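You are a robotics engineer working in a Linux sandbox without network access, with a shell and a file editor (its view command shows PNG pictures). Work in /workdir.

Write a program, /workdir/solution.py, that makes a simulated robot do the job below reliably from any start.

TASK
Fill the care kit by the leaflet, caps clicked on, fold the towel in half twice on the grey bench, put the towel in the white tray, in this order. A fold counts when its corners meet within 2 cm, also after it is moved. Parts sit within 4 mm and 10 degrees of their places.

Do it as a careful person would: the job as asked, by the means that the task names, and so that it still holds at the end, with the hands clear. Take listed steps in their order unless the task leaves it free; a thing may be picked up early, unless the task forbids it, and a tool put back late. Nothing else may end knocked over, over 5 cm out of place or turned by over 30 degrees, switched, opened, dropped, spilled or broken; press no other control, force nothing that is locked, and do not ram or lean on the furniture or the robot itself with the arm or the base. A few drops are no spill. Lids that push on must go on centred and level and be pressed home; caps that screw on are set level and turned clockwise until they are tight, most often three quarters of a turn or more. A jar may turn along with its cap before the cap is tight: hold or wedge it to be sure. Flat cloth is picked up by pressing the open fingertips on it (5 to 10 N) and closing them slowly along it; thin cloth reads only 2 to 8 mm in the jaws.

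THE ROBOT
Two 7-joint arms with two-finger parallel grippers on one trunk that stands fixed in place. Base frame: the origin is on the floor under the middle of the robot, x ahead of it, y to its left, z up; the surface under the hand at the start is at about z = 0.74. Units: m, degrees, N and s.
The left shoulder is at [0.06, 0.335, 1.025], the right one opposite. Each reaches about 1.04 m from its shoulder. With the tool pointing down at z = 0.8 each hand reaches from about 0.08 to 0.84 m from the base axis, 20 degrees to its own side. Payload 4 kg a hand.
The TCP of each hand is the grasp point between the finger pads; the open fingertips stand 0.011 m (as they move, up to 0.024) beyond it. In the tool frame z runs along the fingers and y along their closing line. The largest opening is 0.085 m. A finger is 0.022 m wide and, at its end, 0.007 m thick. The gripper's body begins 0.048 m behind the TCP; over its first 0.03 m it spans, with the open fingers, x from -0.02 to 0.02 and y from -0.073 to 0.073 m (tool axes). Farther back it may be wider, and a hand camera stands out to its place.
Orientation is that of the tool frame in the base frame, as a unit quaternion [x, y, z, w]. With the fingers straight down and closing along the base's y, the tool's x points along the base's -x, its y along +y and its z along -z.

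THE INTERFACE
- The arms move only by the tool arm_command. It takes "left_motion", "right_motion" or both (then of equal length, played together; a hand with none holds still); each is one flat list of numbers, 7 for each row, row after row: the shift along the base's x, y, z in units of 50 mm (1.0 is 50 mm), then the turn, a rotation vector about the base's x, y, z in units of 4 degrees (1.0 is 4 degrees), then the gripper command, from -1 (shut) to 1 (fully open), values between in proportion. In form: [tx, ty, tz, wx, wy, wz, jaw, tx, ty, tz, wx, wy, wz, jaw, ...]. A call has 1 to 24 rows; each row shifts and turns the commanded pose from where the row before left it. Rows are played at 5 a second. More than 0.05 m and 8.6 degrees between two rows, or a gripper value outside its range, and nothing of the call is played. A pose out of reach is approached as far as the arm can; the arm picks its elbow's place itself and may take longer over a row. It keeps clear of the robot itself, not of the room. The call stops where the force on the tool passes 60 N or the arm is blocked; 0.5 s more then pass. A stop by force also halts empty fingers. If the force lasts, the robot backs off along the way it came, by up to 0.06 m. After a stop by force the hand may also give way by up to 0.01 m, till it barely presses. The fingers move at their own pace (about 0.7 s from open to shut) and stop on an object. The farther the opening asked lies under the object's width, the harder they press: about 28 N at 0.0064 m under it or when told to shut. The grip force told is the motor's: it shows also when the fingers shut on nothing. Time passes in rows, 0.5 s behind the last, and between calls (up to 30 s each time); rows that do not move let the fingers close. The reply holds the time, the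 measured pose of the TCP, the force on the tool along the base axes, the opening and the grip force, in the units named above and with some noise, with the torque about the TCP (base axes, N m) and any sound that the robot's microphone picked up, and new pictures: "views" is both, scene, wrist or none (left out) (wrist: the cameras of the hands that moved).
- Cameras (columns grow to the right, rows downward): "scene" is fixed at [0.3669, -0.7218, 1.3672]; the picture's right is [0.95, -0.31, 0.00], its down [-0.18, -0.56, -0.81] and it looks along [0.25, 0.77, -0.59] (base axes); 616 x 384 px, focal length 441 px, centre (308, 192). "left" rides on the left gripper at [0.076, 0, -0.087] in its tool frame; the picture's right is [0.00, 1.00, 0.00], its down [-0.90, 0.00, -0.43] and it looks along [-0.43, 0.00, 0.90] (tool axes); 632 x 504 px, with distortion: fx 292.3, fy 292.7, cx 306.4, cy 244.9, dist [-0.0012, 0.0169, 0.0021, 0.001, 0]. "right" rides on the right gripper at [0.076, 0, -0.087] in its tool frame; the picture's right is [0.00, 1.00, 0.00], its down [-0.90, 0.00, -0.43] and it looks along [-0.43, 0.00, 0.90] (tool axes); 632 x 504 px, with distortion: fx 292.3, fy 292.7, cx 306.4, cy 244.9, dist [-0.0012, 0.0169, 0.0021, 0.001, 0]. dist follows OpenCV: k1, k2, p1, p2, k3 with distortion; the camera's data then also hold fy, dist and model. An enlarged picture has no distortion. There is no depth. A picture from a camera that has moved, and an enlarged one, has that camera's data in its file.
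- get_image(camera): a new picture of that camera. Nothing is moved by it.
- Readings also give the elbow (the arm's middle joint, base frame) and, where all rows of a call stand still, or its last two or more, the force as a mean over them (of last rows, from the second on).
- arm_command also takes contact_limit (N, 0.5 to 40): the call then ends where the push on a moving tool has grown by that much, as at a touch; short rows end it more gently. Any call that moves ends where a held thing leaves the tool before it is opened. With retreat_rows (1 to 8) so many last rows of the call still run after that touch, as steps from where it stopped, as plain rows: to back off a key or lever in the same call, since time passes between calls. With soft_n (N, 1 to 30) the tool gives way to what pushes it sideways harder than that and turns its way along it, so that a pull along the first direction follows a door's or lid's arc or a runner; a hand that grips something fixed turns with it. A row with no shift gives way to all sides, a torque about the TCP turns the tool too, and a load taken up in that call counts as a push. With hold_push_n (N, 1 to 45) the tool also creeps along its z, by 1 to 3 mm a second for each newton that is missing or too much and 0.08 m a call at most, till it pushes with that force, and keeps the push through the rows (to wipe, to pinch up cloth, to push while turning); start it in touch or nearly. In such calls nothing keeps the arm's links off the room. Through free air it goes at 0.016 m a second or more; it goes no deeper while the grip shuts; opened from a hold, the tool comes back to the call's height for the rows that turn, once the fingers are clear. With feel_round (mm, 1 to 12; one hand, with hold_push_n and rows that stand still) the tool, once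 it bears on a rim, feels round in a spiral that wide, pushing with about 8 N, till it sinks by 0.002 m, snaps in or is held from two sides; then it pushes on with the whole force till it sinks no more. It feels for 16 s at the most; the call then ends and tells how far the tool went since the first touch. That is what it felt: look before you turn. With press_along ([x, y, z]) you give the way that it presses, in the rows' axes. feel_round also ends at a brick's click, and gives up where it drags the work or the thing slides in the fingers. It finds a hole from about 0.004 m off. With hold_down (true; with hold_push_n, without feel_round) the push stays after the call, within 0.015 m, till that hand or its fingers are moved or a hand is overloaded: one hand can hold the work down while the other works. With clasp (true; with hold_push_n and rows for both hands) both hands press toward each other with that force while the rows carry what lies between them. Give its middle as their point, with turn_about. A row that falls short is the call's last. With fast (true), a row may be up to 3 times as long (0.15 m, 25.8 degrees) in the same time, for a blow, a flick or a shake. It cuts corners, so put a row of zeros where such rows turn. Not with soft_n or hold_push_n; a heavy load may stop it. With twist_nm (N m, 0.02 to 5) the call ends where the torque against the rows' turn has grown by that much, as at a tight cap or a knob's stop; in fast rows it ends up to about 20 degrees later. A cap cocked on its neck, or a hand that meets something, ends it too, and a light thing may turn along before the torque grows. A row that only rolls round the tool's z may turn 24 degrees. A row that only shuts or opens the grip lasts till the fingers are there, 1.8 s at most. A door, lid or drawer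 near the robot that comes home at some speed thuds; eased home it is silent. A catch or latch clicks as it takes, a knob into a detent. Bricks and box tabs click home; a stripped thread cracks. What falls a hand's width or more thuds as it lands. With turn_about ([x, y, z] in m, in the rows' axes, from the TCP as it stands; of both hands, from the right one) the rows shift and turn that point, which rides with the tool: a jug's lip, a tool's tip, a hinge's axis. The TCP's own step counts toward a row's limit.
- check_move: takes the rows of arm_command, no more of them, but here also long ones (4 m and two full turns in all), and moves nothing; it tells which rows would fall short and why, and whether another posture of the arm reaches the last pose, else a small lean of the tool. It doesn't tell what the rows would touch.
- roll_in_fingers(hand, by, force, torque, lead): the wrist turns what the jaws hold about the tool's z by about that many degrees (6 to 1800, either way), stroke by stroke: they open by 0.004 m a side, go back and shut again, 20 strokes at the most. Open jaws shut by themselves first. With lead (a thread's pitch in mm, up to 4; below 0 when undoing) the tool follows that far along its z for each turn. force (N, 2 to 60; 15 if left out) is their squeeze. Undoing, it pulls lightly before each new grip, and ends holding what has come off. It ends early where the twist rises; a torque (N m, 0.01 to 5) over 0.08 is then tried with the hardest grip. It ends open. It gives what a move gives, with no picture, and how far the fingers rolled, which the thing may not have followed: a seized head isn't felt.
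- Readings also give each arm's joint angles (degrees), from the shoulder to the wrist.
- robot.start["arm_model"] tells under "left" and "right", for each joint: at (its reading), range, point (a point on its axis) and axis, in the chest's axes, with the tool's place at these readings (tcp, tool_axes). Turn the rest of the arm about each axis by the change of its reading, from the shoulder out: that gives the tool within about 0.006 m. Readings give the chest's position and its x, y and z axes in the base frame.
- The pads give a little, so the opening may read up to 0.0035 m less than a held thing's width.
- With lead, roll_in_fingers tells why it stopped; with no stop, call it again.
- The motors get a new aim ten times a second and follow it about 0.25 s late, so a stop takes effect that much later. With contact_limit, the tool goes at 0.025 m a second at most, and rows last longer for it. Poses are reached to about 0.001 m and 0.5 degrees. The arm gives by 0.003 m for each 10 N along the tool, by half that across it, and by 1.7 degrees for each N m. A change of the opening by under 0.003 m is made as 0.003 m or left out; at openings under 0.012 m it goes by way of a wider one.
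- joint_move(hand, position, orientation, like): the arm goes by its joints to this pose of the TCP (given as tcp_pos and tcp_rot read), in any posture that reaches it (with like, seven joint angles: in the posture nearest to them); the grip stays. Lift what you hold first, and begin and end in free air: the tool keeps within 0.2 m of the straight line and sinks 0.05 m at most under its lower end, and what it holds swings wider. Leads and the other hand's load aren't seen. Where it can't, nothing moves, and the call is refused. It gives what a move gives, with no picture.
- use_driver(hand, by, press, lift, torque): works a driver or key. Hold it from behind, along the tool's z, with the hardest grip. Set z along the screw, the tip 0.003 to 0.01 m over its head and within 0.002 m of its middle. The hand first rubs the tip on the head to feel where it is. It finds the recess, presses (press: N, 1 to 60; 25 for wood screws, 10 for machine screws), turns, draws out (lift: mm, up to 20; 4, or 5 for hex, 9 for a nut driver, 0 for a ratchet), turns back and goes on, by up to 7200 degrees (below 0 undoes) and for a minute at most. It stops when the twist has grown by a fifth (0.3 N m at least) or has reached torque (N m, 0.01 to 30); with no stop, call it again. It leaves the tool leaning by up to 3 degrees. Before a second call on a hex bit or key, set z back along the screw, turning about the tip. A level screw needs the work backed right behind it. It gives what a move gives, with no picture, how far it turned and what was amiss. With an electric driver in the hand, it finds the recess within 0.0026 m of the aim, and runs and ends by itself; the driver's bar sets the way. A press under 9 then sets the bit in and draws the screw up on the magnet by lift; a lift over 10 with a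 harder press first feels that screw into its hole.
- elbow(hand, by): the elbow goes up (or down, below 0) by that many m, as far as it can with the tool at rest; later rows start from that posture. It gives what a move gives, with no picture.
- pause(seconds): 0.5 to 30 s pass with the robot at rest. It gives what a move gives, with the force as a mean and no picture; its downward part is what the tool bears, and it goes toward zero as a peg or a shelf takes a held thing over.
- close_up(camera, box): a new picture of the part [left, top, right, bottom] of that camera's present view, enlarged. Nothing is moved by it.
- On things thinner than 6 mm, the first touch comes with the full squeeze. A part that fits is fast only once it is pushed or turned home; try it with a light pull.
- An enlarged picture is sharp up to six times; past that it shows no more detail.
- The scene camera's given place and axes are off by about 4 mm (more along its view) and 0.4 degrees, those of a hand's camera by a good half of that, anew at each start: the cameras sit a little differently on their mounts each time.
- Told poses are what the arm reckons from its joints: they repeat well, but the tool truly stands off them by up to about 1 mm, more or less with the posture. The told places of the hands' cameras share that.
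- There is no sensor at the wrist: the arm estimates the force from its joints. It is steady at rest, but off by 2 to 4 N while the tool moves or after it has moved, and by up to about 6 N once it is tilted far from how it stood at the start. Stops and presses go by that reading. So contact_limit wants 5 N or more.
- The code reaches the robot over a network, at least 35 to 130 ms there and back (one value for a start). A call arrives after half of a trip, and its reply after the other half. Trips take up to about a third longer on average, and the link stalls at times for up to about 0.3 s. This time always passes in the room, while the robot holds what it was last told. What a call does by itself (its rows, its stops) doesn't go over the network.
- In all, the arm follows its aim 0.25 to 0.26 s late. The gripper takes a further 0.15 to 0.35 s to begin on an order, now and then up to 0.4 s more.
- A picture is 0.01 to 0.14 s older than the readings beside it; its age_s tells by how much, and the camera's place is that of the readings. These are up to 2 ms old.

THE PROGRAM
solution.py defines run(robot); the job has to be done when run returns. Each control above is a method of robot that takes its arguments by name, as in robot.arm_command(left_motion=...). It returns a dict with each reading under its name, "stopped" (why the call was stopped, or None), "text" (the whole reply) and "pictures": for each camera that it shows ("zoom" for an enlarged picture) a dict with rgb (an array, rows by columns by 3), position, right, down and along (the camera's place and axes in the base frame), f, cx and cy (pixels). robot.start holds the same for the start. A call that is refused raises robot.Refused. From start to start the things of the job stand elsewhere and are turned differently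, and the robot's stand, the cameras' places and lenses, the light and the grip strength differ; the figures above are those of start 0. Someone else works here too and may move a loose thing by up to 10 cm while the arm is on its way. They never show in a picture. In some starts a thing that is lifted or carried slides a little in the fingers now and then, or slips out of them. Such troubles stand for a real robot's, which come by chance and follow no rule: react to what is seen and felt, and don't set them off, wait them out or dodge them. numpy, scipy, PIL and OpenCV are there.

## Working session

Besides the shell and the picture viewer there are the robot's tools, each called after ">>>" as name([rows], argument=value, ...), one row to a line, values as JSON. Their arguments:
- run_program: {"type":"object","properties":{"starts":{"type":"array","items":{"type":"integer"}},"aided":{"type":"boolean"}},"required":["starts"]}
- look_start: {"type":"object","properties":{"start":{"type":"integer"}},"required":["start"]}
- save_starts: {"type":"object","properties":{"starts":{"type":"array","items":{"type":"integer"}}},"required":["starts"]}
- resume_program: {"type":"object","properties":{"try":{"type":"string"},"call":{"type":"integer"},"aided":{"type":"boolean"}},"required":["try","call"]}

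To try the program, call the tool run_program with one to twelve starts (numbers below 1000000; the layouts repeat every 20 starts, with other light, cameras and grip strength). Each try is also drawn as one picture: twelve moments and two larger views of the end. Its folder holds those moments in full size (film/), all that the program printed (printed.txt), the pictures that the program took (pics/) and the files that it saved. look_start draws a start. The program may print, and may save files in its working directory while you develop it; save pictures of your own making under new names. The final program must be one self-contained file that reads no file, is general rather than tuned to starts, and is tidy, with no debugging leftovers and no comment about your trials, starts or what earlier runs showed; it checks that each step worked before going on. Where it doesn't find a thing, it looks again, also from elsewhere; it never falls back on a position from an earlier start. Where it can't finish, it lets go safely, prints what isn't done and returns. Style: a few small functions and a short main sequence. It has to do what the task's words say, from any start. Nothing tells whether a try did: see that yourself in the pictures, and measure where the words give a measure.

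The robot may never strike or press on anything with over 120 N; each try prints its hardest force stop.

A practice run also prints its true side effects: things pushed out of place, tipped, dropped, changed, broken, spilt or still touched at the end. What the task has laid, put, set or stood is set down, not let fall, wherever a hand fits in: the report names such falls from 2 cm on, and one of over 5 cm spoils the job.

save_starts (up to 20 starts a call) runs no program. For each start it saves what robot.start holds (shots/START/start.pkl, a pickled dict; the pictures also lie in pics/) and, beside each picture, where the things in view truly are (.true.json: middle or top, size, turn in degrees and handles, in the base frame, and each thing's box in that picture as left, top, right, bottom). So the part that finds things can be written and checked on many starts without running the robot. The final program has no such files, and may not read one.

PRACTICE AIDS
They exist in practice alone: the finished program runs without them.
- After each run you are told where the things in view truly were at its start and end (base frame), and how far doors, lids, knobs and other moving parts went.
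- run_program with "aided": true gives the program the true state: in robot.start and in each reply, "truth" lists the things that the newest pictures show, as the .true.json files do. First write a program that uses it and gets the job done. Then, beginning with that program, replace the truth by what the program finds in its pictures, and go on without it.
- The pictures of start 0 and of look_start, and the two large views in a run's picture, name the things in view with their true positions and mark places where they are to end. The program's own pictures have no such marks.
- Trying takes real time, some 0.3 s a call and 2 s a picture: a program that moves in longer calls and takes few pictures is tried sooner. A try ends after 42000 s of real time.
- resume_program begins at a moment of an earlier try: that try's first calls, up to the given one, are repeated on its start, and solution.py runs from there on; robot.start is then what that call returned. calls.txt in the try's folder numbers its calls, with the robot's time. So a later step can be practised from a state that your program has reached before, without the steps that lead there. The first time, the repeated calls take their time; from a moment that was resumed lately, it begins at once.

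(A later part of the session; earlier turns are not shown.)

>>> run_program(starts=[514,515,516,517,518,519,520,521,522,523,524,525])

```text
start 514: the program ran to its end; ended at 595 s after 277 calls; force stops 0; side effects: none; picture: runs/086_start514/film.png
truly, at the start (base frame, m): white tray middle [0.515, -0.288, 0.751], turned 178.0 degrees; lens mist bottle middle [0.455, -0.29, 0.781], turned 178.0 degrees; black dust blower middle [0.569, -0.291, 0.79], turned 178.0 degrees; anti-fog dropper middle [0.577, -0.232, 0.774], turned 178.0 degrees; seal grease pot middle [0.517, -0.23, 0.761], turned 178.0 degrees; purple lens brush middle [0.457, -0.228, 0.773], turned 178.0 degrees; yellow swab tube middle [0.508, -0.292, 0.775], turned 178.0 degrees; blue mist cap middle [0.584, -0.176, 0.756], turned 178.0 degrees; green dropper cap middle [0.45, -0.172, 0.754], turned 178.0 degrees; orange grease lid middle [0.537, -0.174, 0.749], turned 178.0 degrees; purple brush cap middle [0.49, -0.173, 0.757], turned 178.0 degrees; towel middle [0.496, 0.072, 0.771], its own corners [[0.602, 0.046, 0.741], [0.551, 0.141, 0.741], [0.421, 0.068, 0.742], [0.473, 0.018, 0.741]], 29% lying open; grey bench top [0.698, -0.286, 0.74], turned 90.0 degrees; white tray top [0.517, -0.233, 0.744], turned 178.0 degrees; care kit leaflet middle [0.827, -0.171, 0.873], turned -87.0 degrees
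truly, at the end (base frame, m): white tray middle [0.516, -0.288, 0.751], turned 179.0 degrees; lens mist bottle middle [0.577, -0.414, 0.783], turned 179.0 degrees; black dust blower middle [0.513, -0.411, 0.792], turned 178.0 degrees; anti-fog dropper middle [0.447, -0.41, 0.776], turned -180.0 degrees; seal grease pot middle [0.578, -0.36, 0.763], turned 180.0 degrees; purple lens brush middle [0.515, -0.356, 0.775], turned 179.0 degrees; yellow swab tube middle [0.449, -0.357, 0.777], turned 178.0 degrees; blue mist cap middle [0.577, -0.414, 0.812], turned 176.0 degrees; green dropper cap middle [0.447, -0.41, 0.8], turned -174.0 degrees; orange grease lid middle [0.578, -0.36, 0.78], turned -179.0 degrees; purple brush cap middle [0.515, -0.356, 0.795], turned 179.0 degrees; towel middle [0.513, 0.152, 0.751], its own corners [[0.66, 0.043, 0.746], [0.371, 0.062, 0.741], [0.445, 0.216, 0.77], [0.533, 0.117, 0.746]], 48% lying open; grey bench top [0.698, -0.286, 0.74], turned 90.0 degrees; white tray top [0.517, -0.233, 0.744], turned 179.0 degrees; care kit leaflet middle [0.827, -0.171, 0.873], turned -87.0 degrees
Beginning anew: the towel's corner did not come along
Not done: fold the towel twice, put the towel in the tray (the towel could not be spread out).

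start 515: the program ran to its end; ended at 626 s after 276 calls; force stops 0; side effects: none; picture: runs/086_start515/film.png
truly, at the start (base frame, m): white tray middle [0.511, -0.341, 0.751], turned -175.0 degrees; lens mist bottle middle [0.452, -0.35, 0.781], turned -175.0 degrees; black dust blower middle [0.565, -0.338, 0.79], turned -175.0 degrees; anti-fog dropper middle [0.566, -0.278, 0.774], turned -175.0 degrees; seal grease pot middle [0.506, -0.283, 0.761], turned -175.0 degrees; purple lens brush middle [0.447, -0.288, 0.773], turned -175.0 degrees; yellow swab tube middle [0.504, -0.345, 0.775], turned -175.0 degrees; blue mist cap middle [0.568, -0.222, 0.756], turned -175.0 degrees; green dropper cap middle [0.434, -0.233, 0.754], turned -175.0 degrees; orange grease lid middle [0.521, -0.226, 0.749], turned -175.0 degrees; purple brush cap middle [0.474, -0.229, 0.757], turned -175.0 degrees; towel middle [0.483, 0.056, 0.769], its own corners [[0.567, -0.013, 0.741], [0.558, 0.096, 0.741], [0.41, 0.082, 0.742], [0.431, 0.009, 0.741]], 29% lying open; grey bench top [0.648, -0.336, 0.74], turned 90.0 degrees; white tray top [0.507, -0.286, 0.744], turned -175.0 degrees
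truly, at the end (base frame, m): white tray middle [0.511, -0.341, 0.751], turned -175.0 degrees; lens mist bottle middle [0.586, -0.459, 0.783], turned -175.0 degrees; black dust blower middle [0.523, -0.465, 0.792], turned -175.0 degrees; anti-fog dropper middle [0.459, -0.47, 0.776], turned -176.0 degrees; seal grease pot middle [0.581, -0.406, 0.763], turned -174.0 degrees; purple lens brush middle [0.517, -0.408, 0.775], turned -175.0 degrees; yellow swab tube middle [0.453, -0.417, 0.777], turned -175.0 degrees; blue mist cap middle [0.586, -0.459, 0.812], turned -175.0 degrees; green dropper cap middle [0.459, -0.47, 0.8], turned -164.0 degrees; orange grease lid middle [0.581, -0.406, 0.78], turned -173.0 degrees; purple brush cap middle [0.517, -0.408, 0.795], turned -175.0 degrees; towel middle [0.515, -0.279, 0.751], its own corners [[0.592, -0.218, 0.75], [0.586, -0.205, 0.755], [0.593, -0.211, 0.756], [0.571, -0.207, 0.745]], 28% lying open; grey bench top [0.648, -0.336, 0.74], turned 90.0 degrees; white tray top [0.507, -0.286, 0.744], turned -175.0 degrees; care kit leaflet middle [0.773, -0.239, 0.873], turned -85.0 degrees

start 516: the program ran to its end; ended at 622 s after 267 calls; force stops 0; side effects: none; picture: runs/086_start516/film.png
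truly, at the start (base frame, m): white tray middle [0.538, -0.286, 0.751], turned -148.0 degrees; lens mist bottle middle [0.49, -0.321, 0.781], turned -148.0 degrees; black dust blower middle [0.585, -0.259, 0.79], turned -148.0 degrees; anti-fog dropper middle [0.559, -0.205, 0.774], turned -148.0 degrees; seal grease pot middle [0.508, -0.237, 0.761], turned -148.0 degrees; purple lens brush middle [0.457, -0.269, 0.773], turned -148.0 degrees; yellow swab tube middle [0.535, -0.293, 0.775], turned -148.0 degrees; blue mist cap middle [0.534, -0.154, 0.756], turned -148.0 degrees; green dropper cap middle [0.42, -0.225, 0.754], turned -148.0 degrees; orange grease lid middle [0.494, -0.179, 0.749], turned -148.0 degrees; purple brush cap middle [0.454, -0.204, 0.757], turned -148.0 degrees; towel middle [0.635, 0.043, 0.769], its own corners [[0.728, -0.009, 0.744], [0.707, 0.091, 0.741], [0.554, 0.055, 0.742], [0.591, -0.024, 0.741]], 28% lying open; grey bench top [0.748, -0.336, 0.74], turned 90.0 degrees; white tray top [0.509, -0.239, 0.744], turned -148.0 degrees
truly, at the end (base frame, m): white tray middle [0.539, -0.286, 0.751], turned -148.0 degrees; lens mist bottle middle [0.658, -0.358, 0.783], turned -147.0 degrees; black dust blower middle [0.604, -0.392, 0.792], turned -148.0 degrees; anti-fog dropper middle [0.55, -0.425, 0.776], turned -151.0 degrees; seal grease pot middle [0.63, -0.312, 0.763], turned -148.0 degrees; purple lens brush middle [0.574, -0.345, 0.775], turned -126.0 degrees; yellow swab tube middle [0.52, -0.38, 0.777], turned -148.0 degrees; blue mist cap middle [0.658, -0.358, 0.812], turned -148.0 degrees; green dropper cap middle [0.55, -0.425, 0.8], turned -156.0 degrees; orange grease lid middle [0.63, -0.312, 0.78], turned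 -150.0 degrees; purple brush cap middle [0.574, -0.345, 0.795], turned -148.0 degrees; towel middle [0.501, -0.219, 0.752], its own corners [[0.398, -0.215, 0.746], [0.404, -0.216, 0.755], [0.408, -0.207, 0.751], [0.405, -0.221, 0.745]], 25% lying open; grey bench top [0.748, -0.336, 0.74], turned 90.0 degrees; white tray top [0.509, -0.239, 0.744], turned -148.0 degrees; care kit leaflet middle [0.868, -0.2, 0.873], turned -90.0 degrees

start 517: the program ran to its end; ended at 443 s after 181 calls; force stops 0; side effects: none; picture: runs/086_start517/film.png
truly, at the start (base frame, m): white tray middle [0.55, -0.323, 0.751], turned 31.0 degrees; lens mist bottle middle [0.599, -0.288, 0.781], turned 31.0 degrees; black dust blower middle [0.503, -0.349, 0.79], turned 31.0 degrees; anti-fog dropper middle [0.529, -0.404, 0.774], turned 31.0 degrees; seal grease pot middle [0.58, -0.372, 0.761], turned 31.0 degrees; purple lens brush middle [0.632, -0.341, 0.773], turned 31.0 degrees; yellow swab tube middle [0.554, -0.316, 0.775], turned 31.0 degrees; blue mist cap middle [0.553, -0.454, 0.756], turned 31.0 degrees; green dropper cap middle [0.667, -0.385, 0.754], turned 31.0 degrees; orange grease lid middle [0.593, -0.43, 0.749], turned 31.0 degrees; purple brush cap middle [0.633, -0.406, 0.757], turned 31.0 degrees; towel middle [0.6, 0.142, 0.771], its own corners [[0.697, 0.094, 0.744], [0.667, 0.192, 0.741], [0.521, 0.15, 0.742], [0.561, 0.069, 0.741]], 28% lying open; grey bench top [0.748, -0.236, 0.74], turned 90.0 degrees; white tray top [0.579, -0.37, 0.744], turned 31.0 degrees
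truly, at the end (base frame, m): white tray middle [0.544, -0.326, 0.751], turned 31.0 degrees; lens mist bottle middle [0.426, -0.253, 0.783], turned 30.0 degrees; black dust blower middle [0.481, -0.22, 0.792], turned 31.0 degrees; anti-fog dropper middle [0.535, -0.187, 0.776], turned 31.0 degrees; seal grease pot middle [0.454, -0.299, 0.763], turned 32.0 degrees; purple lens brush middle [0.508, -0.268, 0.775], turned 34.0 degrees; yellow swab tube middle [0.563, -0.233, 0.777], turned 31.0 degrees; blue mist cap middle [0.426, -0.253, 0.812], turned 32.0 degrees; green dropper cap middle [0.535, -0.187, 0.8], turned 35.0 degrees; orange grease lid middle [0.454, -0.299, 0.78], turned 32.0 degrees; purple brush cap middle [0.629, -0.408, 0.757], turned 32.0 degrees; towel middle [0.6, 0.142, 0.771], its own corners [[0.697, 0.094, 0.744], [0.667, 0.192, 0.741], [0.521, 0.15, 0.742], [0.561, 0.069, 0.741]], 28% lying open; grey bench top [0.748, -0.236, 0.74], turned 90.0 degrees; white tray top [0.573, -0.373, 0.744], turned 31.0 degrees; care kit leaflet middle [0.872, -0.126, 0.873], turned -99.0 degrees
Not done: fill the kit, fold the towel twice, put the towel in the tray (the brush is not in its place).

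start 518: the program ran to its end; ended at 606 s after 268 calls; force stops 0; side effects: none; picture: runs/086_start518/film.png
truly, at the start (base frame, m): white tray middle [0.531, -0.253, 0.751], turned -8.0 degrees; lens mist bottle middle [0.591, -0.258, 0.781], turned -8.0 degrees; black dust blower middle [0.478, -0.243, 0.79], turned -8.0 degrees; anti-fog dropper middle [0.463, -0.301, 0.774], turned -8.0 degrees; seal grease pot middle [0.523, -0.31, 0.761], turned -8.0 degrees; purple lens brush middle [0.582, -0.319, 0.773], turned -8.0 degrees; yellow swab tube middle [0.539, -0.25, 0.775], turned -8.0 degrees; blue mist cap middle [0.449, -0.356, 0.756], turned -8.0 degrees; green dropper cap middle [0.582, -0.376, 0.754], turned -8.0 degrees; orange grease lid middle [0.495, -0.363, 0.749], turned -8.0 degrees; purple brush cap middle [0.542, -0.37, 0.757], turned -8.0 degrees; towel middle [0.437, 0.196, 0.77], its own corners [[0.532, 0.142, 0.745], [0.509, 0.238, 0.741], [0.358, 0.21, 0.742], [0.391, 0.128, 0.741]], 29% lying open; grey bench top [0.648, -0.186, 0.74], turned 90.0 degrees; white tray top [0.523, -0.307, 0.744], turned -8.0 degrees
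truly, at the end (base frame, m): white tray middle [0.531, -0.253, 0.751], turned -8.0 degrees; lens mist bottle middle [0.485, -0.121, 0.783], turned -12.0 degrees; black dust blower middle [0.548, -0.13, 0.792], turned -8.0 degrees; anti-fog dropper middle [0.612, -0.139, 0.776], turned -8.0 degrees; seal grease pot middle [0.477, -0.174, 0.763], turned -9.0 degrees; purple lens brush middle [0.542, -0.184, 0.775], turned -19.0 degrees; yellow swab tube middle [0.604, -0.193, 0.777], turned -9.0 degrees; blue mist cap middle [0.485, -0.121, 0.812], turned -8.0 degrees; green dropper cap middle [0.612, -0.139, 0.8], turned -8.0 degrees; orange grease lid middle [0.477, -0.174, 0.78], turned -8.0 degrees; purple brush cap middle [0.542, -0.184, 0.795], turned -8.0 degrees; towel middle [0.516, -0.309, 0.75], its own corners [[0.44, -0.369, 0.747], [0.433, -0.367, 0.754], [0.428, -0.362, 0.753], [0.439, -0.369, 0.745]], 27% lying open; grey bench top [0.648, -0.186, 0.74], turned 90.0 degrees; white tray top [0.523, -0.307, 0.744], turned -8.0 degrees; care kit leaflet middle [0.773, -0.064, 0.873], turned -88.0 degrees

start 519: the program ran to its end; ended at 896 s after 375 calls; force stops 0; side effects: none; picture: runs/086_start519/film.png
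truly, at the start (base frame, m): white tray middle [0.488, -0.366, 0.751], turned -21.0 degrees; lens mist bottle middle [0.546, -0.383, 0.781], turned -21.0 degrees; black dust blower middle [0.438, -0.345, 0.79], turned -21.0 degrees; anti-fog dropper middle [0.411, -0.399, 0.774], turned -21.0 degrees; seal grease pot middle [0.467, -0.42, 0.761], turned -21.0 degrees; purple lens brush middle [0.524, -0.441, 0.773], turned -21.0 degrees; yellow swab tube middle [0.496, -0.365, 0.775], turned -21.0 degrees; blue mist cap middle [0.386, -0.449, 0.756], turned -21.0 degrees; green dropper cap middle [0.511, -0.497, 0.754], turned -21.0 degrees; orange grease lid middle [0.43, -0.466, 0.749], turned -21.0 degrees; purple brush cap middle [0.474, -0.482, 0.757], turned -21.0 degrees; towel middle [0.466, 0.15, 0.767], its own corners [[0.542, 0.08, 0.746], [0.562, 0.176, 0.741], [0.392, 0.19, 0.741], [0.406, 0.098, 0.741]], 29% lying open; grey bench top [0.648, -0.286, 0.74], turned 90.0 degrees; white tray top [0.469, -0.417, 0.744], turned -21.0 degrees; teal t-shirt middle [0.658, -0.806, 0.772], its own corners (two of the hem, then the upper outer ends) [[0.643, -0.72, 0.742], [0.661, -0.797, 0.741], [0.559, -0.854, 0.741], [0.732, -0.749, 0.741]], the middle of its top edge [0.63, -0.896, 0.742], 21% lying open
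truly, at the end (base frame, m): white tray middle [0.484, -0.374, 0.751], turned -21.0 degrees; lens mist bottle middle [0.469, -0.235, 0.783], turned -20.0 degrees; black dust blower middle [0.529, -0.258, 0.792], turned -21.0 degrees; anti-fog dropper middle [0.589, -0.28, 0.776], turned -21.0 degrees; seal grease pot middle [0.449, -0.285, 0.763], turned -23.0 degrees; purple lens brush middle [0.509, -0.31, 0.775], turned 0.0 degrees; yellow swab tube middle [0.569, -0.331, 0.777], turned -20.0 degrees; blue mist cap middle [0.469, -0.235, 0.812], turned -21.0 degrees; green dropper cap middle [0.589, -0.28, 0.8], turned 76.0 degrees; orange grease lid middle [0.449, -0.285, 0.78], turned -25.0 degrees; purple brush cap middle [0.509, -0.31, 0.795], turned -21.0 degrees; towel middle [0.454, -0.419, 0.752], its own corners [[0.364, -0.465, 0.748], [0.365, -0.465, 0.749], [0.368, -0.461, 0.754], [0.372, -0.466, 0.745]], 26% lying open; grey bench top [0.648, -0.286, 0.74], turned 90.0 degrees; white tray top [0.464, -0.425, 0.744], turned -21.0 degrees; care kit leaflet middle [0.77, -0.181, 0.873], turned -95.0 degrees

start 520: the program ran to its end; ended at 694 s after 290 calls; force stops 0; side effects: none; picture: runs/086_start520/film.png
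truly, at the start (base frame, m): white tray middle [0.571, -0.221, 0.751], turned 165.0 degrees; lens mist bottle middle [0.512, -0.21, 0.781], turned 165.0 degrees; black dust blower middle [0.622, -0.237, 0.79], turned 165.0 degrees; anti-fog dropper middle [0.643, -0.18, 0.774], turned 165.0 degrees; seal grease pot middle [0.585, -0.165, 0.761], turned 165.0 degrees; purple lens brush middle [0.527, -0.15, 0.773], turned 165.0 degrees; yellow swab tube middle [0.563, -0.223, 0.775], turned 165.0 degrees; blue mist cap middle [0.664, -0.128, 0.756], turned 165.0 degrees; green dropper cap middle [0.534, -0.094, 0.754], turned 165.0 degrees; orange grease lid middle [0.618, -0.116, 0.749], turned 165.0 degrees; purple brush cap middle [0.573, -0.104, 0.757], turned 165.0 degrees; towel middle [0.605, 0.154, 0.766], its own corners [[0.695, 0.095, 0.742], [0.683, 0.203, 0.741], [0.529, 0.182, 0.741], [0.552, 0.093, 0.741]], 29% lying open; grey bench top [0.748, -0.236, 0.74], turned 90.0 degrees; white tray top [0.585, -0.168, 0.744], turned 165.0 degrees
truly, at the end (base frame, m): white tray middle [0.571, -0.221, 0.751], turned 165.0 degrees; lens mist bottle middle [0.601, -0.358, 0.783], turned -176.0 degrees; black dust blower middle [0.539, -0.34, 0.792], turned 166.0 degrees; anti-fog dropper middle [0.477, -0.324, 0.776], turned 163.0 degrees; seal grease pot middle [0.615, -0.306, 0.763], turned 162.0 degrees; purple lens brush middle [0.554, -0.286, 0.775], turned 166.0 degrees; yellow swab tube middle [0.491, -0.273, 0.777], turned 165.0 degrees; blue mist cap middle [0.601, -0.358, 0.812], turned 166.0 degrees; green dropper cap middle [0.477, -0.324, 0.8], turned 168.0 degrees; orange grease lid middle [0.615, -0.306, 0.78], turned 161.0 degrees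; purple brush cap middle [0.554, -0.286, 0.795], turned 165.0 degrees; towel middle [0.585, -0.155, 0.751], its own corners [[0.524, -0.071, 0.747], [0.524, -0.079, 0.752], [0.532, -0.073, 0.75], [0.519, -0.077, 0.745]], 27% lying open; grey bench top [0.748, -0.236, 0.74], turned 90.0 degrees; white tray top [0.585, -0.168, 0.744], turned 165.0 degrees; care kit leaflet middle [0.873, -0.117, 0.873], turned -89.0 degrees

start 521: the program ran to its end; ended at 609 s after 264 calls; force stops 0; side effects: none; picture: runs/086_start521/film.png
truly, at the start (base frame, m): white tray middle [0.536, -0.372, 0.751], turned 1.0 degrees; lens mist bottle middle [0.596, -0.367, 0.781], turned 1.0 degrees; black dust blower middle [0.482, -0.37, 0.79], turned 1.0 degrees; anti-fog dropper middle [0.477, -0.43, 0.774], turned 1.0 degrees; seal grease pot middle [0.537, -0.43, 0.761], turned 1.0 degrees; purple lens brush middle [0.597, -0.429, 0.773], turned 1.0 degrees; yellow swab tube middle [0.543, -0.368, 0.775], turned 1.0 degrees; blue mist cap middle [0.471, -0.486, 0.756], turned 1.0 degrees; green dropper cap middle [0.605, -0.485, 0.754], turned 1.0 degrees; orange grease lid middle [0.518, -0.486, 0.749], turned 1.0 degrees; purple brush cap middle [0.565, -0.486, 0.757], turned 1.0 degrees; towel middle [0.494, 0.056, 0.768], its own corners [[0.596, 0.022, 0.742], [0.56, 0.118, 0.741], [0.413, 0.06, 0.742], [0.461, -0.016, 0.741]], 29% lying open; grey bench top [0.648, -0.286, 0.74], turned 90.0 degrees; white tray top [0.537, -0.427, 0.744], turned 1.0 degrees; teal t-shirt middle [0.658, -0.806, 0.772], its own corners (two of the hem, then the upper outer ends) [[0.643, -0.72, 0.742], [0.661, -0.797, 0.741], [0.559, -0.854, 0.741], [0.732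, -0.749, 0.741]], the middle of its top edge [0.63, -0.896, 0.742], 21% lying open; care kit leaflet middle [0.772, -0.202, 0.873], turned -91.0 degrees
truly, at the end (base frame, m): white tray middle [0.536, -0.372, 0.751], turned 1.0 degrees; lens mist bottle middle [0.47, -0.248, 0.783], turned 1.0 degrees; black dust blower middle [0.535, -0.248, 0.792], turned 1.0 degrees; anti-fog dropper middle [0.599, -0.247, 0.776], turned 0.0 degrees; seal grease pot middle [0.471, -0.302, 0.763], turned 0.0 degrees; purple lens brush middle [0.537, -0.304, 0.775], turned 4.0 degrees; yellow swab tube middle [0.599, -0.301, 0.777], turned 0.0 degrees; blue mist cap middle [0.47, -0.248, 0.812], turned 0.0 degrees; green dropper cap middle [0.599, -0.247, 0.8], turned 5.0 degrees; orange grease lid middle [0.471, -0.302, 0.78], turned -1.0 degrees; purple brush cap middle [0.537, -0.304, 0.795], turned 0.0 degrees; towel middle [0.533, -0.44, 0.749], its own corners [[0.456, -0.511, 0.75], [0.456, -0.506, 0.757], [0.457, -0.499, 0.754], [0.468, -0.511, 0.745]], 27% lying open; grey bench top [0.648, -0.286, 0.74], turned 90.0 degrees; white tray top [0.537, -0.427, 0.744], turned 1.0 degrees; care kit leaflet middle [0.772, -0.202, 0.873], turned -91.0 degrees; teal t-shirt middle [0.658, -0.806, 0.772], its own corners (two of the hem, then the upper outer ends) [[0.643, -0.72, 0.742], [0.661, -0.797, 0.741], [0.559, -0.854, 0.741], [0.732, -0.749, 0.741]], the middle of its top edge [0.63, -0.896, 0.742], 21% lying open

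start 522: the program ran to its end; ended at 650 s after 272 calls; force stops 0; side effects: none; picture: runs/086_start522/film.png
truly, at the start (base frame, m): white tray middle [0.555, -0.325, 0.751], turned 172.0 degrees; lens mist bottle middle [0.495, -0.321, 0.781], turned 172.0 degrees; black dust blower middle [0.608, -0.335, 0.79], turned 172.0 degrees; anti-fog dropper middle [0.622, -0.276, 0.774], turned 172.0 degrees; seal grease pot middle [0.563, -0.268, 0.761], turned 172.0 degrees; purple lens brush middle [0.503, -0.26, 0.773], turned 172.0 degrees; yellow swab tube middle [0.547, -0.328, 0.775], turned 172.0 degrees; blue mist cap middle [0.635, -0.221, 0.756], turned 172.0 degrees; green dropper cap middle [0.503, -0.203, 0.754], turned 172.0 degrees; orange grease lid middle [0.589, -0.215, 0.749], turned 172.0 degrees; purple brush cap middle [0.542, -0.209, 0.757], turned 172.0 degrees; towel middle [0.534, 0.06, 0.769], its own corners [[0.62, -0.006, 0.744], [0.615, 0.103, 0.741], [0.46, 0.092, 0.742], [0.479, 0.002, 0.741]], 28% lying open; grey bench top [0.698, -0.336, 0.74], turned 90.0 degrees; white tray top [0.562, -0.271, 0.744], turned 172.0 degrees; care kit leaflet middle [0.823, -0.236, 0.873], turned -90.0 degrees
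truly, at the end (base frame, m): white tray middle [0.555, -0.325, 0.751], turned 172.0 degrees; lens mist bottle middle [0.602, -0.457, 0.783], turned -167.0 degrees; black dust blower middle [0.539, -0.447, 0.792], turned 173.0 degrees; anti-fog dropper middle [0.475, -0.439, 0.776], turned 174.0 degrees; seal grease pot middle [0.609, -0.404, 0.763], turned 172.0 degrees; purple lens brush middle [0.547, -0.393, 0.775], turned 173.0 degrees; yellow swab tube middle [0.482, -0.387, 0.777], turned 172.0 degrees; blue mist cap middle [0.602, -0.457, 0.812], turned 171.0 degrees; green dropper cap middle [0.475, -0.439, 0.8], turned 177.0 degrees; orange grease lid middle [0.609, -0.404, 0.78], turned 171.0 degrees; purple brush cap middle [0.547, -0.393, 0.795], turned 172.0 degrees; towel middle [0.566, -0.257, 0.754], its own corners [[0.495, -0.183, 0.748], [0.493, -0.191, 0.752], [0.497, -0.189, 0.753], [0.497, -0.186, 0.745]], 26% lying open; grey bench top [0.698, -0.336, 0.74], turned 90.0 degrees; white tray top [0.562, -0.271, 0.744], turned 172.0 degrees; care kit leaflet middle [0.823, -0.236, 0.873], turned -90.0 degrees

start 523: the program ran to its end; ended at 616 s after 269 calls; force stops 0; side effects: none; picture: runs/086_start523/film.png
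truly, at the start (base frame, m): white tray middle [0.532, -0.418, 0.751], turned -14.0 degrees; lens mist bottle middle [0.591, -0.428, 0.781], turned -14.0 degrees; black dust blower middle [0.48, -0.403, 0.79], turned -14.0 degrees; anti-fog dropper middle [0.46, -0.46, 0.774], turned -14.0 degrees; seal grease pot middle [0.518, -0.474, 0.761], turned -14.0 degrees; purple lens brush middle [0.577, -0.489, 0.773], turned -14.0 degrees; yellow swab tube middle [0.54, -0.416, 0.775], turned -14.0 degrees; blue mist cap middle [0.441, -0.513, 0.756], turned -14.0 degrees; green dropper cap middle [0.571, -0.545, 0.754], turned -14.0 degrees; orange grease lid middle [0.487, -0.524, 0.749], turned -14.0 degrees; purple brush cap middle [0.532, -0.535, 0.757], turned -14.0 degrees; towel middle [0.608, 0.062, 0.767], its own corners [[0.701, 0.018, 0.741], [0.673, 0.116, 0.741], [0.528, 0.081, 0.741], [0.565, -0.004, 0.741]], 29% lying open; grey bench top [0.748, -0.336, 0.74], turned 90.0 degrees; white tray top [0.519, -0.471, 0.744], turned -14.0 degrees
truly, at the end (base frame, m): white tray middle [0.532, -0.418, 0.751], turned -14.0 degrees; lens mist bottle middle [0.499, -0.282, 0.783], turned -14.0 degrees; black dust blower middle [0.562, -0.297, 0.792], turned -14.0 degrees; anti-fog dropper middle [0.623, -0.313, 0.776], turned -14.0 degrees; seal grease pot middle [0.486, -0.335, 0.763], turned -13.0 degrees; purple lens brush middle [0.549, -0.351, 0.775], turned -14.0 degrees; yellow swab tube middle [0.611, -0.365, 0.777], turned -14.0 degrees; blue mist cap middle [0.499, -0.282, 0.812], turned -13.0 degrees; green dropper cap middle [0.623, -0.313, 0.8], turned -14.0 degrees; orange grease lid middle [0.486, -0.335, 0.78], turned -13.0 degrees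; purple brush cap middle [0.549, -0.351, 0.795], turned -13.0 degrees; towel middle [0.512, -0.473, 0.75], its own corners [[0.421, -0.522, 0.745], [0.444, -0.522, 0.755], [0.427, -0.52, 0.755], [0.426, -0.525, 0.745]], 27% lying open; grey bench top [0.748, -0.336, 0.74], turned 90.0 degrees; white tray top [0.519, -0.471, 0.744], turned -14.0 degrees

start 524: the program ran to its end; ended at 714 s after 295 calls; force stops 0; side effects: none; picture: runs/086_start524/film.png
truly, at the start (base frame, m): white tray middle [0.471, -0.333, 0.751], turned -21.0 degrees; lens mist bottle middle [0.528, -0.351, 0.781], turned -21.0 degrees; black dust blower middle [0.421, -0.312, 0.79], turned -21.0 degrees; anti-fog dropper middle [0.394, -0.366, 0.774], turned -21.0 degrees; seal grease pot middle [0.45, -0.387, 0.761], turned -21.0 degrees; purple lens brush middle [0.506, -0.409, 0.773], turned -21.0 degrees; yellow swab tube middle [0.479, -0.332, 0.775], turned -21.0 degrees; blue mist cap middle [0.368, -0.416, 0.756], turned -21.0 degrees; green dropper cap middle [0.493, -0.464, 0.754], turned -21.0 degrees; orange grease lid middle [0.412, -0.433, 0.749], turned -21.0 degrees; purple brush cap middle [0.456, -0.449, 0.757], turned -21.0 degrees; towel middle [0.496, 0.055, 0.766], its own corners [[0.594, 0.018, 0.742], [0.575, 0.106, 0.741], [0.416, 0.062, 0.742], [0.464, -0.017, 0.741]], 29% lying open; grey bench top [0.698, -0.286, 0.74], turned 90.0 degrees; white tray top [0.451, -0.384, 0.744], turned -21.0 degrees; teal t-shirt middle [0.707, -0.806, 0.772], its own corners (two of the hem, then the upper outer ends) [[0.693, -0.721, 0.742], [0.711, -0.798, 0.741], [0.609, -0.854, 0.741], [0.781, -0.749, 0.741]], the middle of its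 top edge [0.679, -0.896, 0.742], 21% lying open
truly, at the end (base frame, m): white tray middle [0.469, -0.339, 0.751], turned -21.0 degrees; lens mist bottle middle [0.455, -0.2, 0.783], turned -21.0 degrees; black dust blower middle [0.515, -0.223, 0.792], turned -21.0 degrees; anti-fog dropper middle [0.574, -0.246, 0.776], turned -21.0 degrees; seal grease pot middle [0.436, -0.25, 0.763], turned -21.0 degrees; purple lens brush middle [0.493, -0.275, 0.775], turned -16.0 degrees; yellow swab tube middle [0.554, -0.296, 0.777], turned -21.0 degrees; blue mist cap middle [0.455, -0.2, 0.812], turned -21.0 degrees; green dropper cap middle [0.574, -0.246, 0.8], turned -23.0 degrees; orange grease lid middle [0.436, -0.25, 0.78], turned -27.0 degrees; purple brush cap middle [0.493, -0.275, 0.795], turned -19.0 degrees; towel middle [0.439, -0.39, 0.75], its own corners [[0.346, -0.428, 0.748], [0.351, -0.434, 0.748], [0.348, -0.43, 0.749], [0.347, -0.431, 0.745]], 27% lying open; grey bench top [0.698, -0.286, 0.74], turned 90.0 degrees; white tray top [0.449, -0.39, 0.744], turned -21.0 degrees

start 525: the program ran to its end; ended at 609 s after 272 calls; force stops 0; side effects: none; picture: runs/086_start525/film.png
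truly, at the start (base frame, m): white tray middle [0.418, -0.404, 0.751], turned 83.0 degrees; lens mist bottle middle [0.421, -0.344, 0.781], turned 83.0 degrees; black dust blower middle [0.41, -0.458, 0.79], turned 83.0 degrees; anti-fog dropper middle [0.469, -0.471, 0.774], turned 83.0 degrees; seal grease pot middle [0.476, -0.411, 0.761], turned 83.0 degrees; purple lens brush middle [0.483, -0.352, 0.773], turned 83.0 degrees; yellow swab tube middle [0.415, -0.397, 0.775], turned 83.0 degrees; blue mist cap middle [0.524, -0.483, 0.756], turned 83.0 degrees; green dropper cap middle [0.54, -0.35, 0.754], turned 83.0 degrees; orange grease lid middle [0.529, -0.437, 0.749], turned 83.0 degrees; purple brush cap middle [0.535, -0.39, 0.757], turned 83.0 degrees; towel middle [0.478, 0.033, 0.767], its own corners [[0.577, -0.004, 0.742], [0.542, 0.095, 0.741], [0.397, 0.036, 0.742], [0.442, -0.038, 0.741]], 28% lying open; grey bench top [0.598, -0.336, 0.74], turned 90.0 degrees; white tray top [0.473, -0.411, 0.744], turned 83.0 degrees
truly, at the end (base frame, m): white tray middle [0.419, -0.404, 0.751], turned 83.0 degrees; lens mist bottle middle [0.288, -0.453, 0.783], turned 85.0 degrees; black dust blower middle [0.296, -0.389, 0.792], turned 83.0 degrees; anti-fog dropper middle [0.302, -0.327, 0.776], turned 82.0 degrees; seal grease pot middle [0.341, -0.461, 0.763], turned 83.0 degrees; purple lens brush middle [0.352, -0.396, 0.775], turned 84.0 degrees; yellow swab tube middle [0.356, -0.334, 0.777], turned 83.0 degrees; blue mist cap middle [0.288, -0.453, 0.812], turned 83.0 degrees; green dropper cap middle [0.302, -0.327, 0.8], turned 80.0 degrees; orange grease lid middle [0.341, -0.461, 0.78], turned 83.0 degrees; purple brush cap middle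 [0.352, -0.396, 0.795], turned 83.0 degrees; towel middle [0.465, -0.424, 0.749], its own corners [[0.384, -0.483, 0.751], [0.397, -0.467, 0.752], [0.378, -0.469, 0.752], [0.388, -0.483, 0.745]], 27% lying open; grey bench top [0.598, -0.336, 0.74], turned 90.0 degrees; white tray top [0.473, -0.411, 0.744], turned 83.0 degrees; care kit leaflet middle [0.724, -0.221, 0.873], turned -96.0 degrees
```

```bash
cd /workdir && cat > t72.py <<'EOF'
"""corner spread from END corner lists"""
import numpy as np,itertools
E={515:[[0.592, -0.218, 0.75], [0.586, -0.205, 0.755], [0.593, -0.211, 0.756], [0.571, -0.207, 0.745]],
516:[[0.398, -0.215, 0.746], [0.404, -0.216, 0.755], [0.408, -0.207, 0.751], [0.405, -0.221, 0.745]],
518:[[0.44, -0.369, 0.747], [0.433, -0.367, 0.754], [0.428, -0.362, 0.753], [0.439, -0.369, 0.745]],
519:[[0.364, -0.465, 0.748], [0.365, -0.465, 0.749], [0.368, -0.461, 0.754], [0.372, -0.466, 0.745]],
520:[[0.524, -0.071, 0.747], [0.524, -0.079, 0.752], [0.532, -0.073, 0.75], [0.519, -0.077, 0.745]],
521:[[0.456, -0.511, 0.75], [0.456, -0.506, 0.757], [0.457, -0.499, 0.754], [0.468, -0.511, 0.745]],
522:[[0.495, -0.183, 0.748], [0.493, -0.191, 0.752], [0.497, -0.189, 0.753], [0.497, -0.186, 0.745]],
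523:[[0.421, -0.522, 0.745], [0.444, -0.522, 0.755], [0.427, -0.52, 0.755], [0.426, -0.525, 0.745]],
524:[[0.346, -0.428, 0.748], [0.351, -0.434, 0.748], [0.348, -0.43, 0.749], [0.347, -0.431, 0.745]],
525:[[0.384, -0.483, 0.751], [0.397, -0.467, 0.752], [0.378, -0.469, 0.752], [0.388, -0.483, 0.745]]}
for s,c in E.items():
    c=np.array(c)*1000; print(s,round(max(np.linalg.norm(a-b) for a,b in itertools.combinations(c,2)),1), {(i,j):round(np.linalg.norm(c[i]-c[j])) for i,j in itertools.combinations(range(4),2)})
EOF
python3 t72.py; cat runs/086_start517/printed.txt; tail -30 runs/086_start517/calls.txt | cut -c1-200; ls runs/086_start517/pics | tail -20
```

```text
515 24.9 {(0, 1): 15, (0, 2): 9, (0, 3): 24, (1, 2): 9, (1, 3): 18, (2, 3): 25}
516 15.5 {(0, 1): 11, (0, 2): 14, (0, 3): 9, (1, 2): 11, (1, 3): 11, (2, 3): 16}
518 15.3 {(0, 1): 10, (0, 2): 15, (0, 3): 2, (1, 2): 7, (1, 3): 11, (2, 3): 15}
519 11.0 {(0, 1): 1, (0, 2): 8, (0, 3): 9, (1, 2): 7, (1, 3): 8, (2, 3): 11}
520 14.5 {(0, 1): 9, (0, 2): 9, (0, 3): 8, (1, 2): 10, (1, 3): 9, (2, 3): 14}
521 18.6 {(0, 1): 9, (0, 2): 13, (0, 3): 13, (1, 2): 8, (1, 3): 18, (2, 3): 19}
522 9.5 {(0, 1): 9, (0, 2): 8, (0, 3): 5, (1, 2): 5, (1, 3): 9, (2, 3): 9}
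523 25.1 {(0, 1): 25, (0, 2): 12, (0, 3): 6, (1, 2): 17, (1, 3): 21, (2, 3): 11}
524 7.8 {(0, 1): 8, (0, 2): 3, (0, 3): 4, (1, 2): 5, (1, 3): 6, (2, 3): 4}
525 20.6 {(0, 1): 21, (0, 2): 15, (0, 3): 7, (1, 2): 19, (1, 3): 20, (2, 3): 19}
Not done: fill the kit, fold the towel twice, put the towel in the tray (the brush is not in its place).
152 368.8 s arm_command
153 372.3 s arm_command
154 375.7 s arm_command
155 377.2 s arm_command
156 379.0 s arm_command
157 382.2 s arm_command
158 387.4 s arm_command
159 388.5 s arm_command
160 391.3 s arm_command
161 392.3 s arm_command
162 393.8 s arm_command
163 395.6 s arm_command
164 398.6 s arm_command
165 402.1 s arm_command
166 405.5 s arm_command
167 407.7 s arm_command
168 410.1 s arm_command
169 413.3 s arm_command
170 418.8 s arm_command
171 419.8 s arm_command
172 422.7 s arm_command
173 423.7 s arm_command
174 425.2 s arm_command
175 426.9 s arm_command
176 429.4 s arm_command
177 432.8 s arm_command
178 436.3 s arm_command
179 437.9 s arm_command
180 439.5 s arm_command
181 442.8 s arm_command
204_right.json
204_right.png
206_right.json
206_right.png
208_right.json
208_right.png
210_right.json
210_right.png
212_right.json
212_right.png
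213_right.json
213_right.png
214_right.json
214_right.png
216_right.json
216_right.png
217_right.json
217_right.png
218_right.json
218_right.png
```

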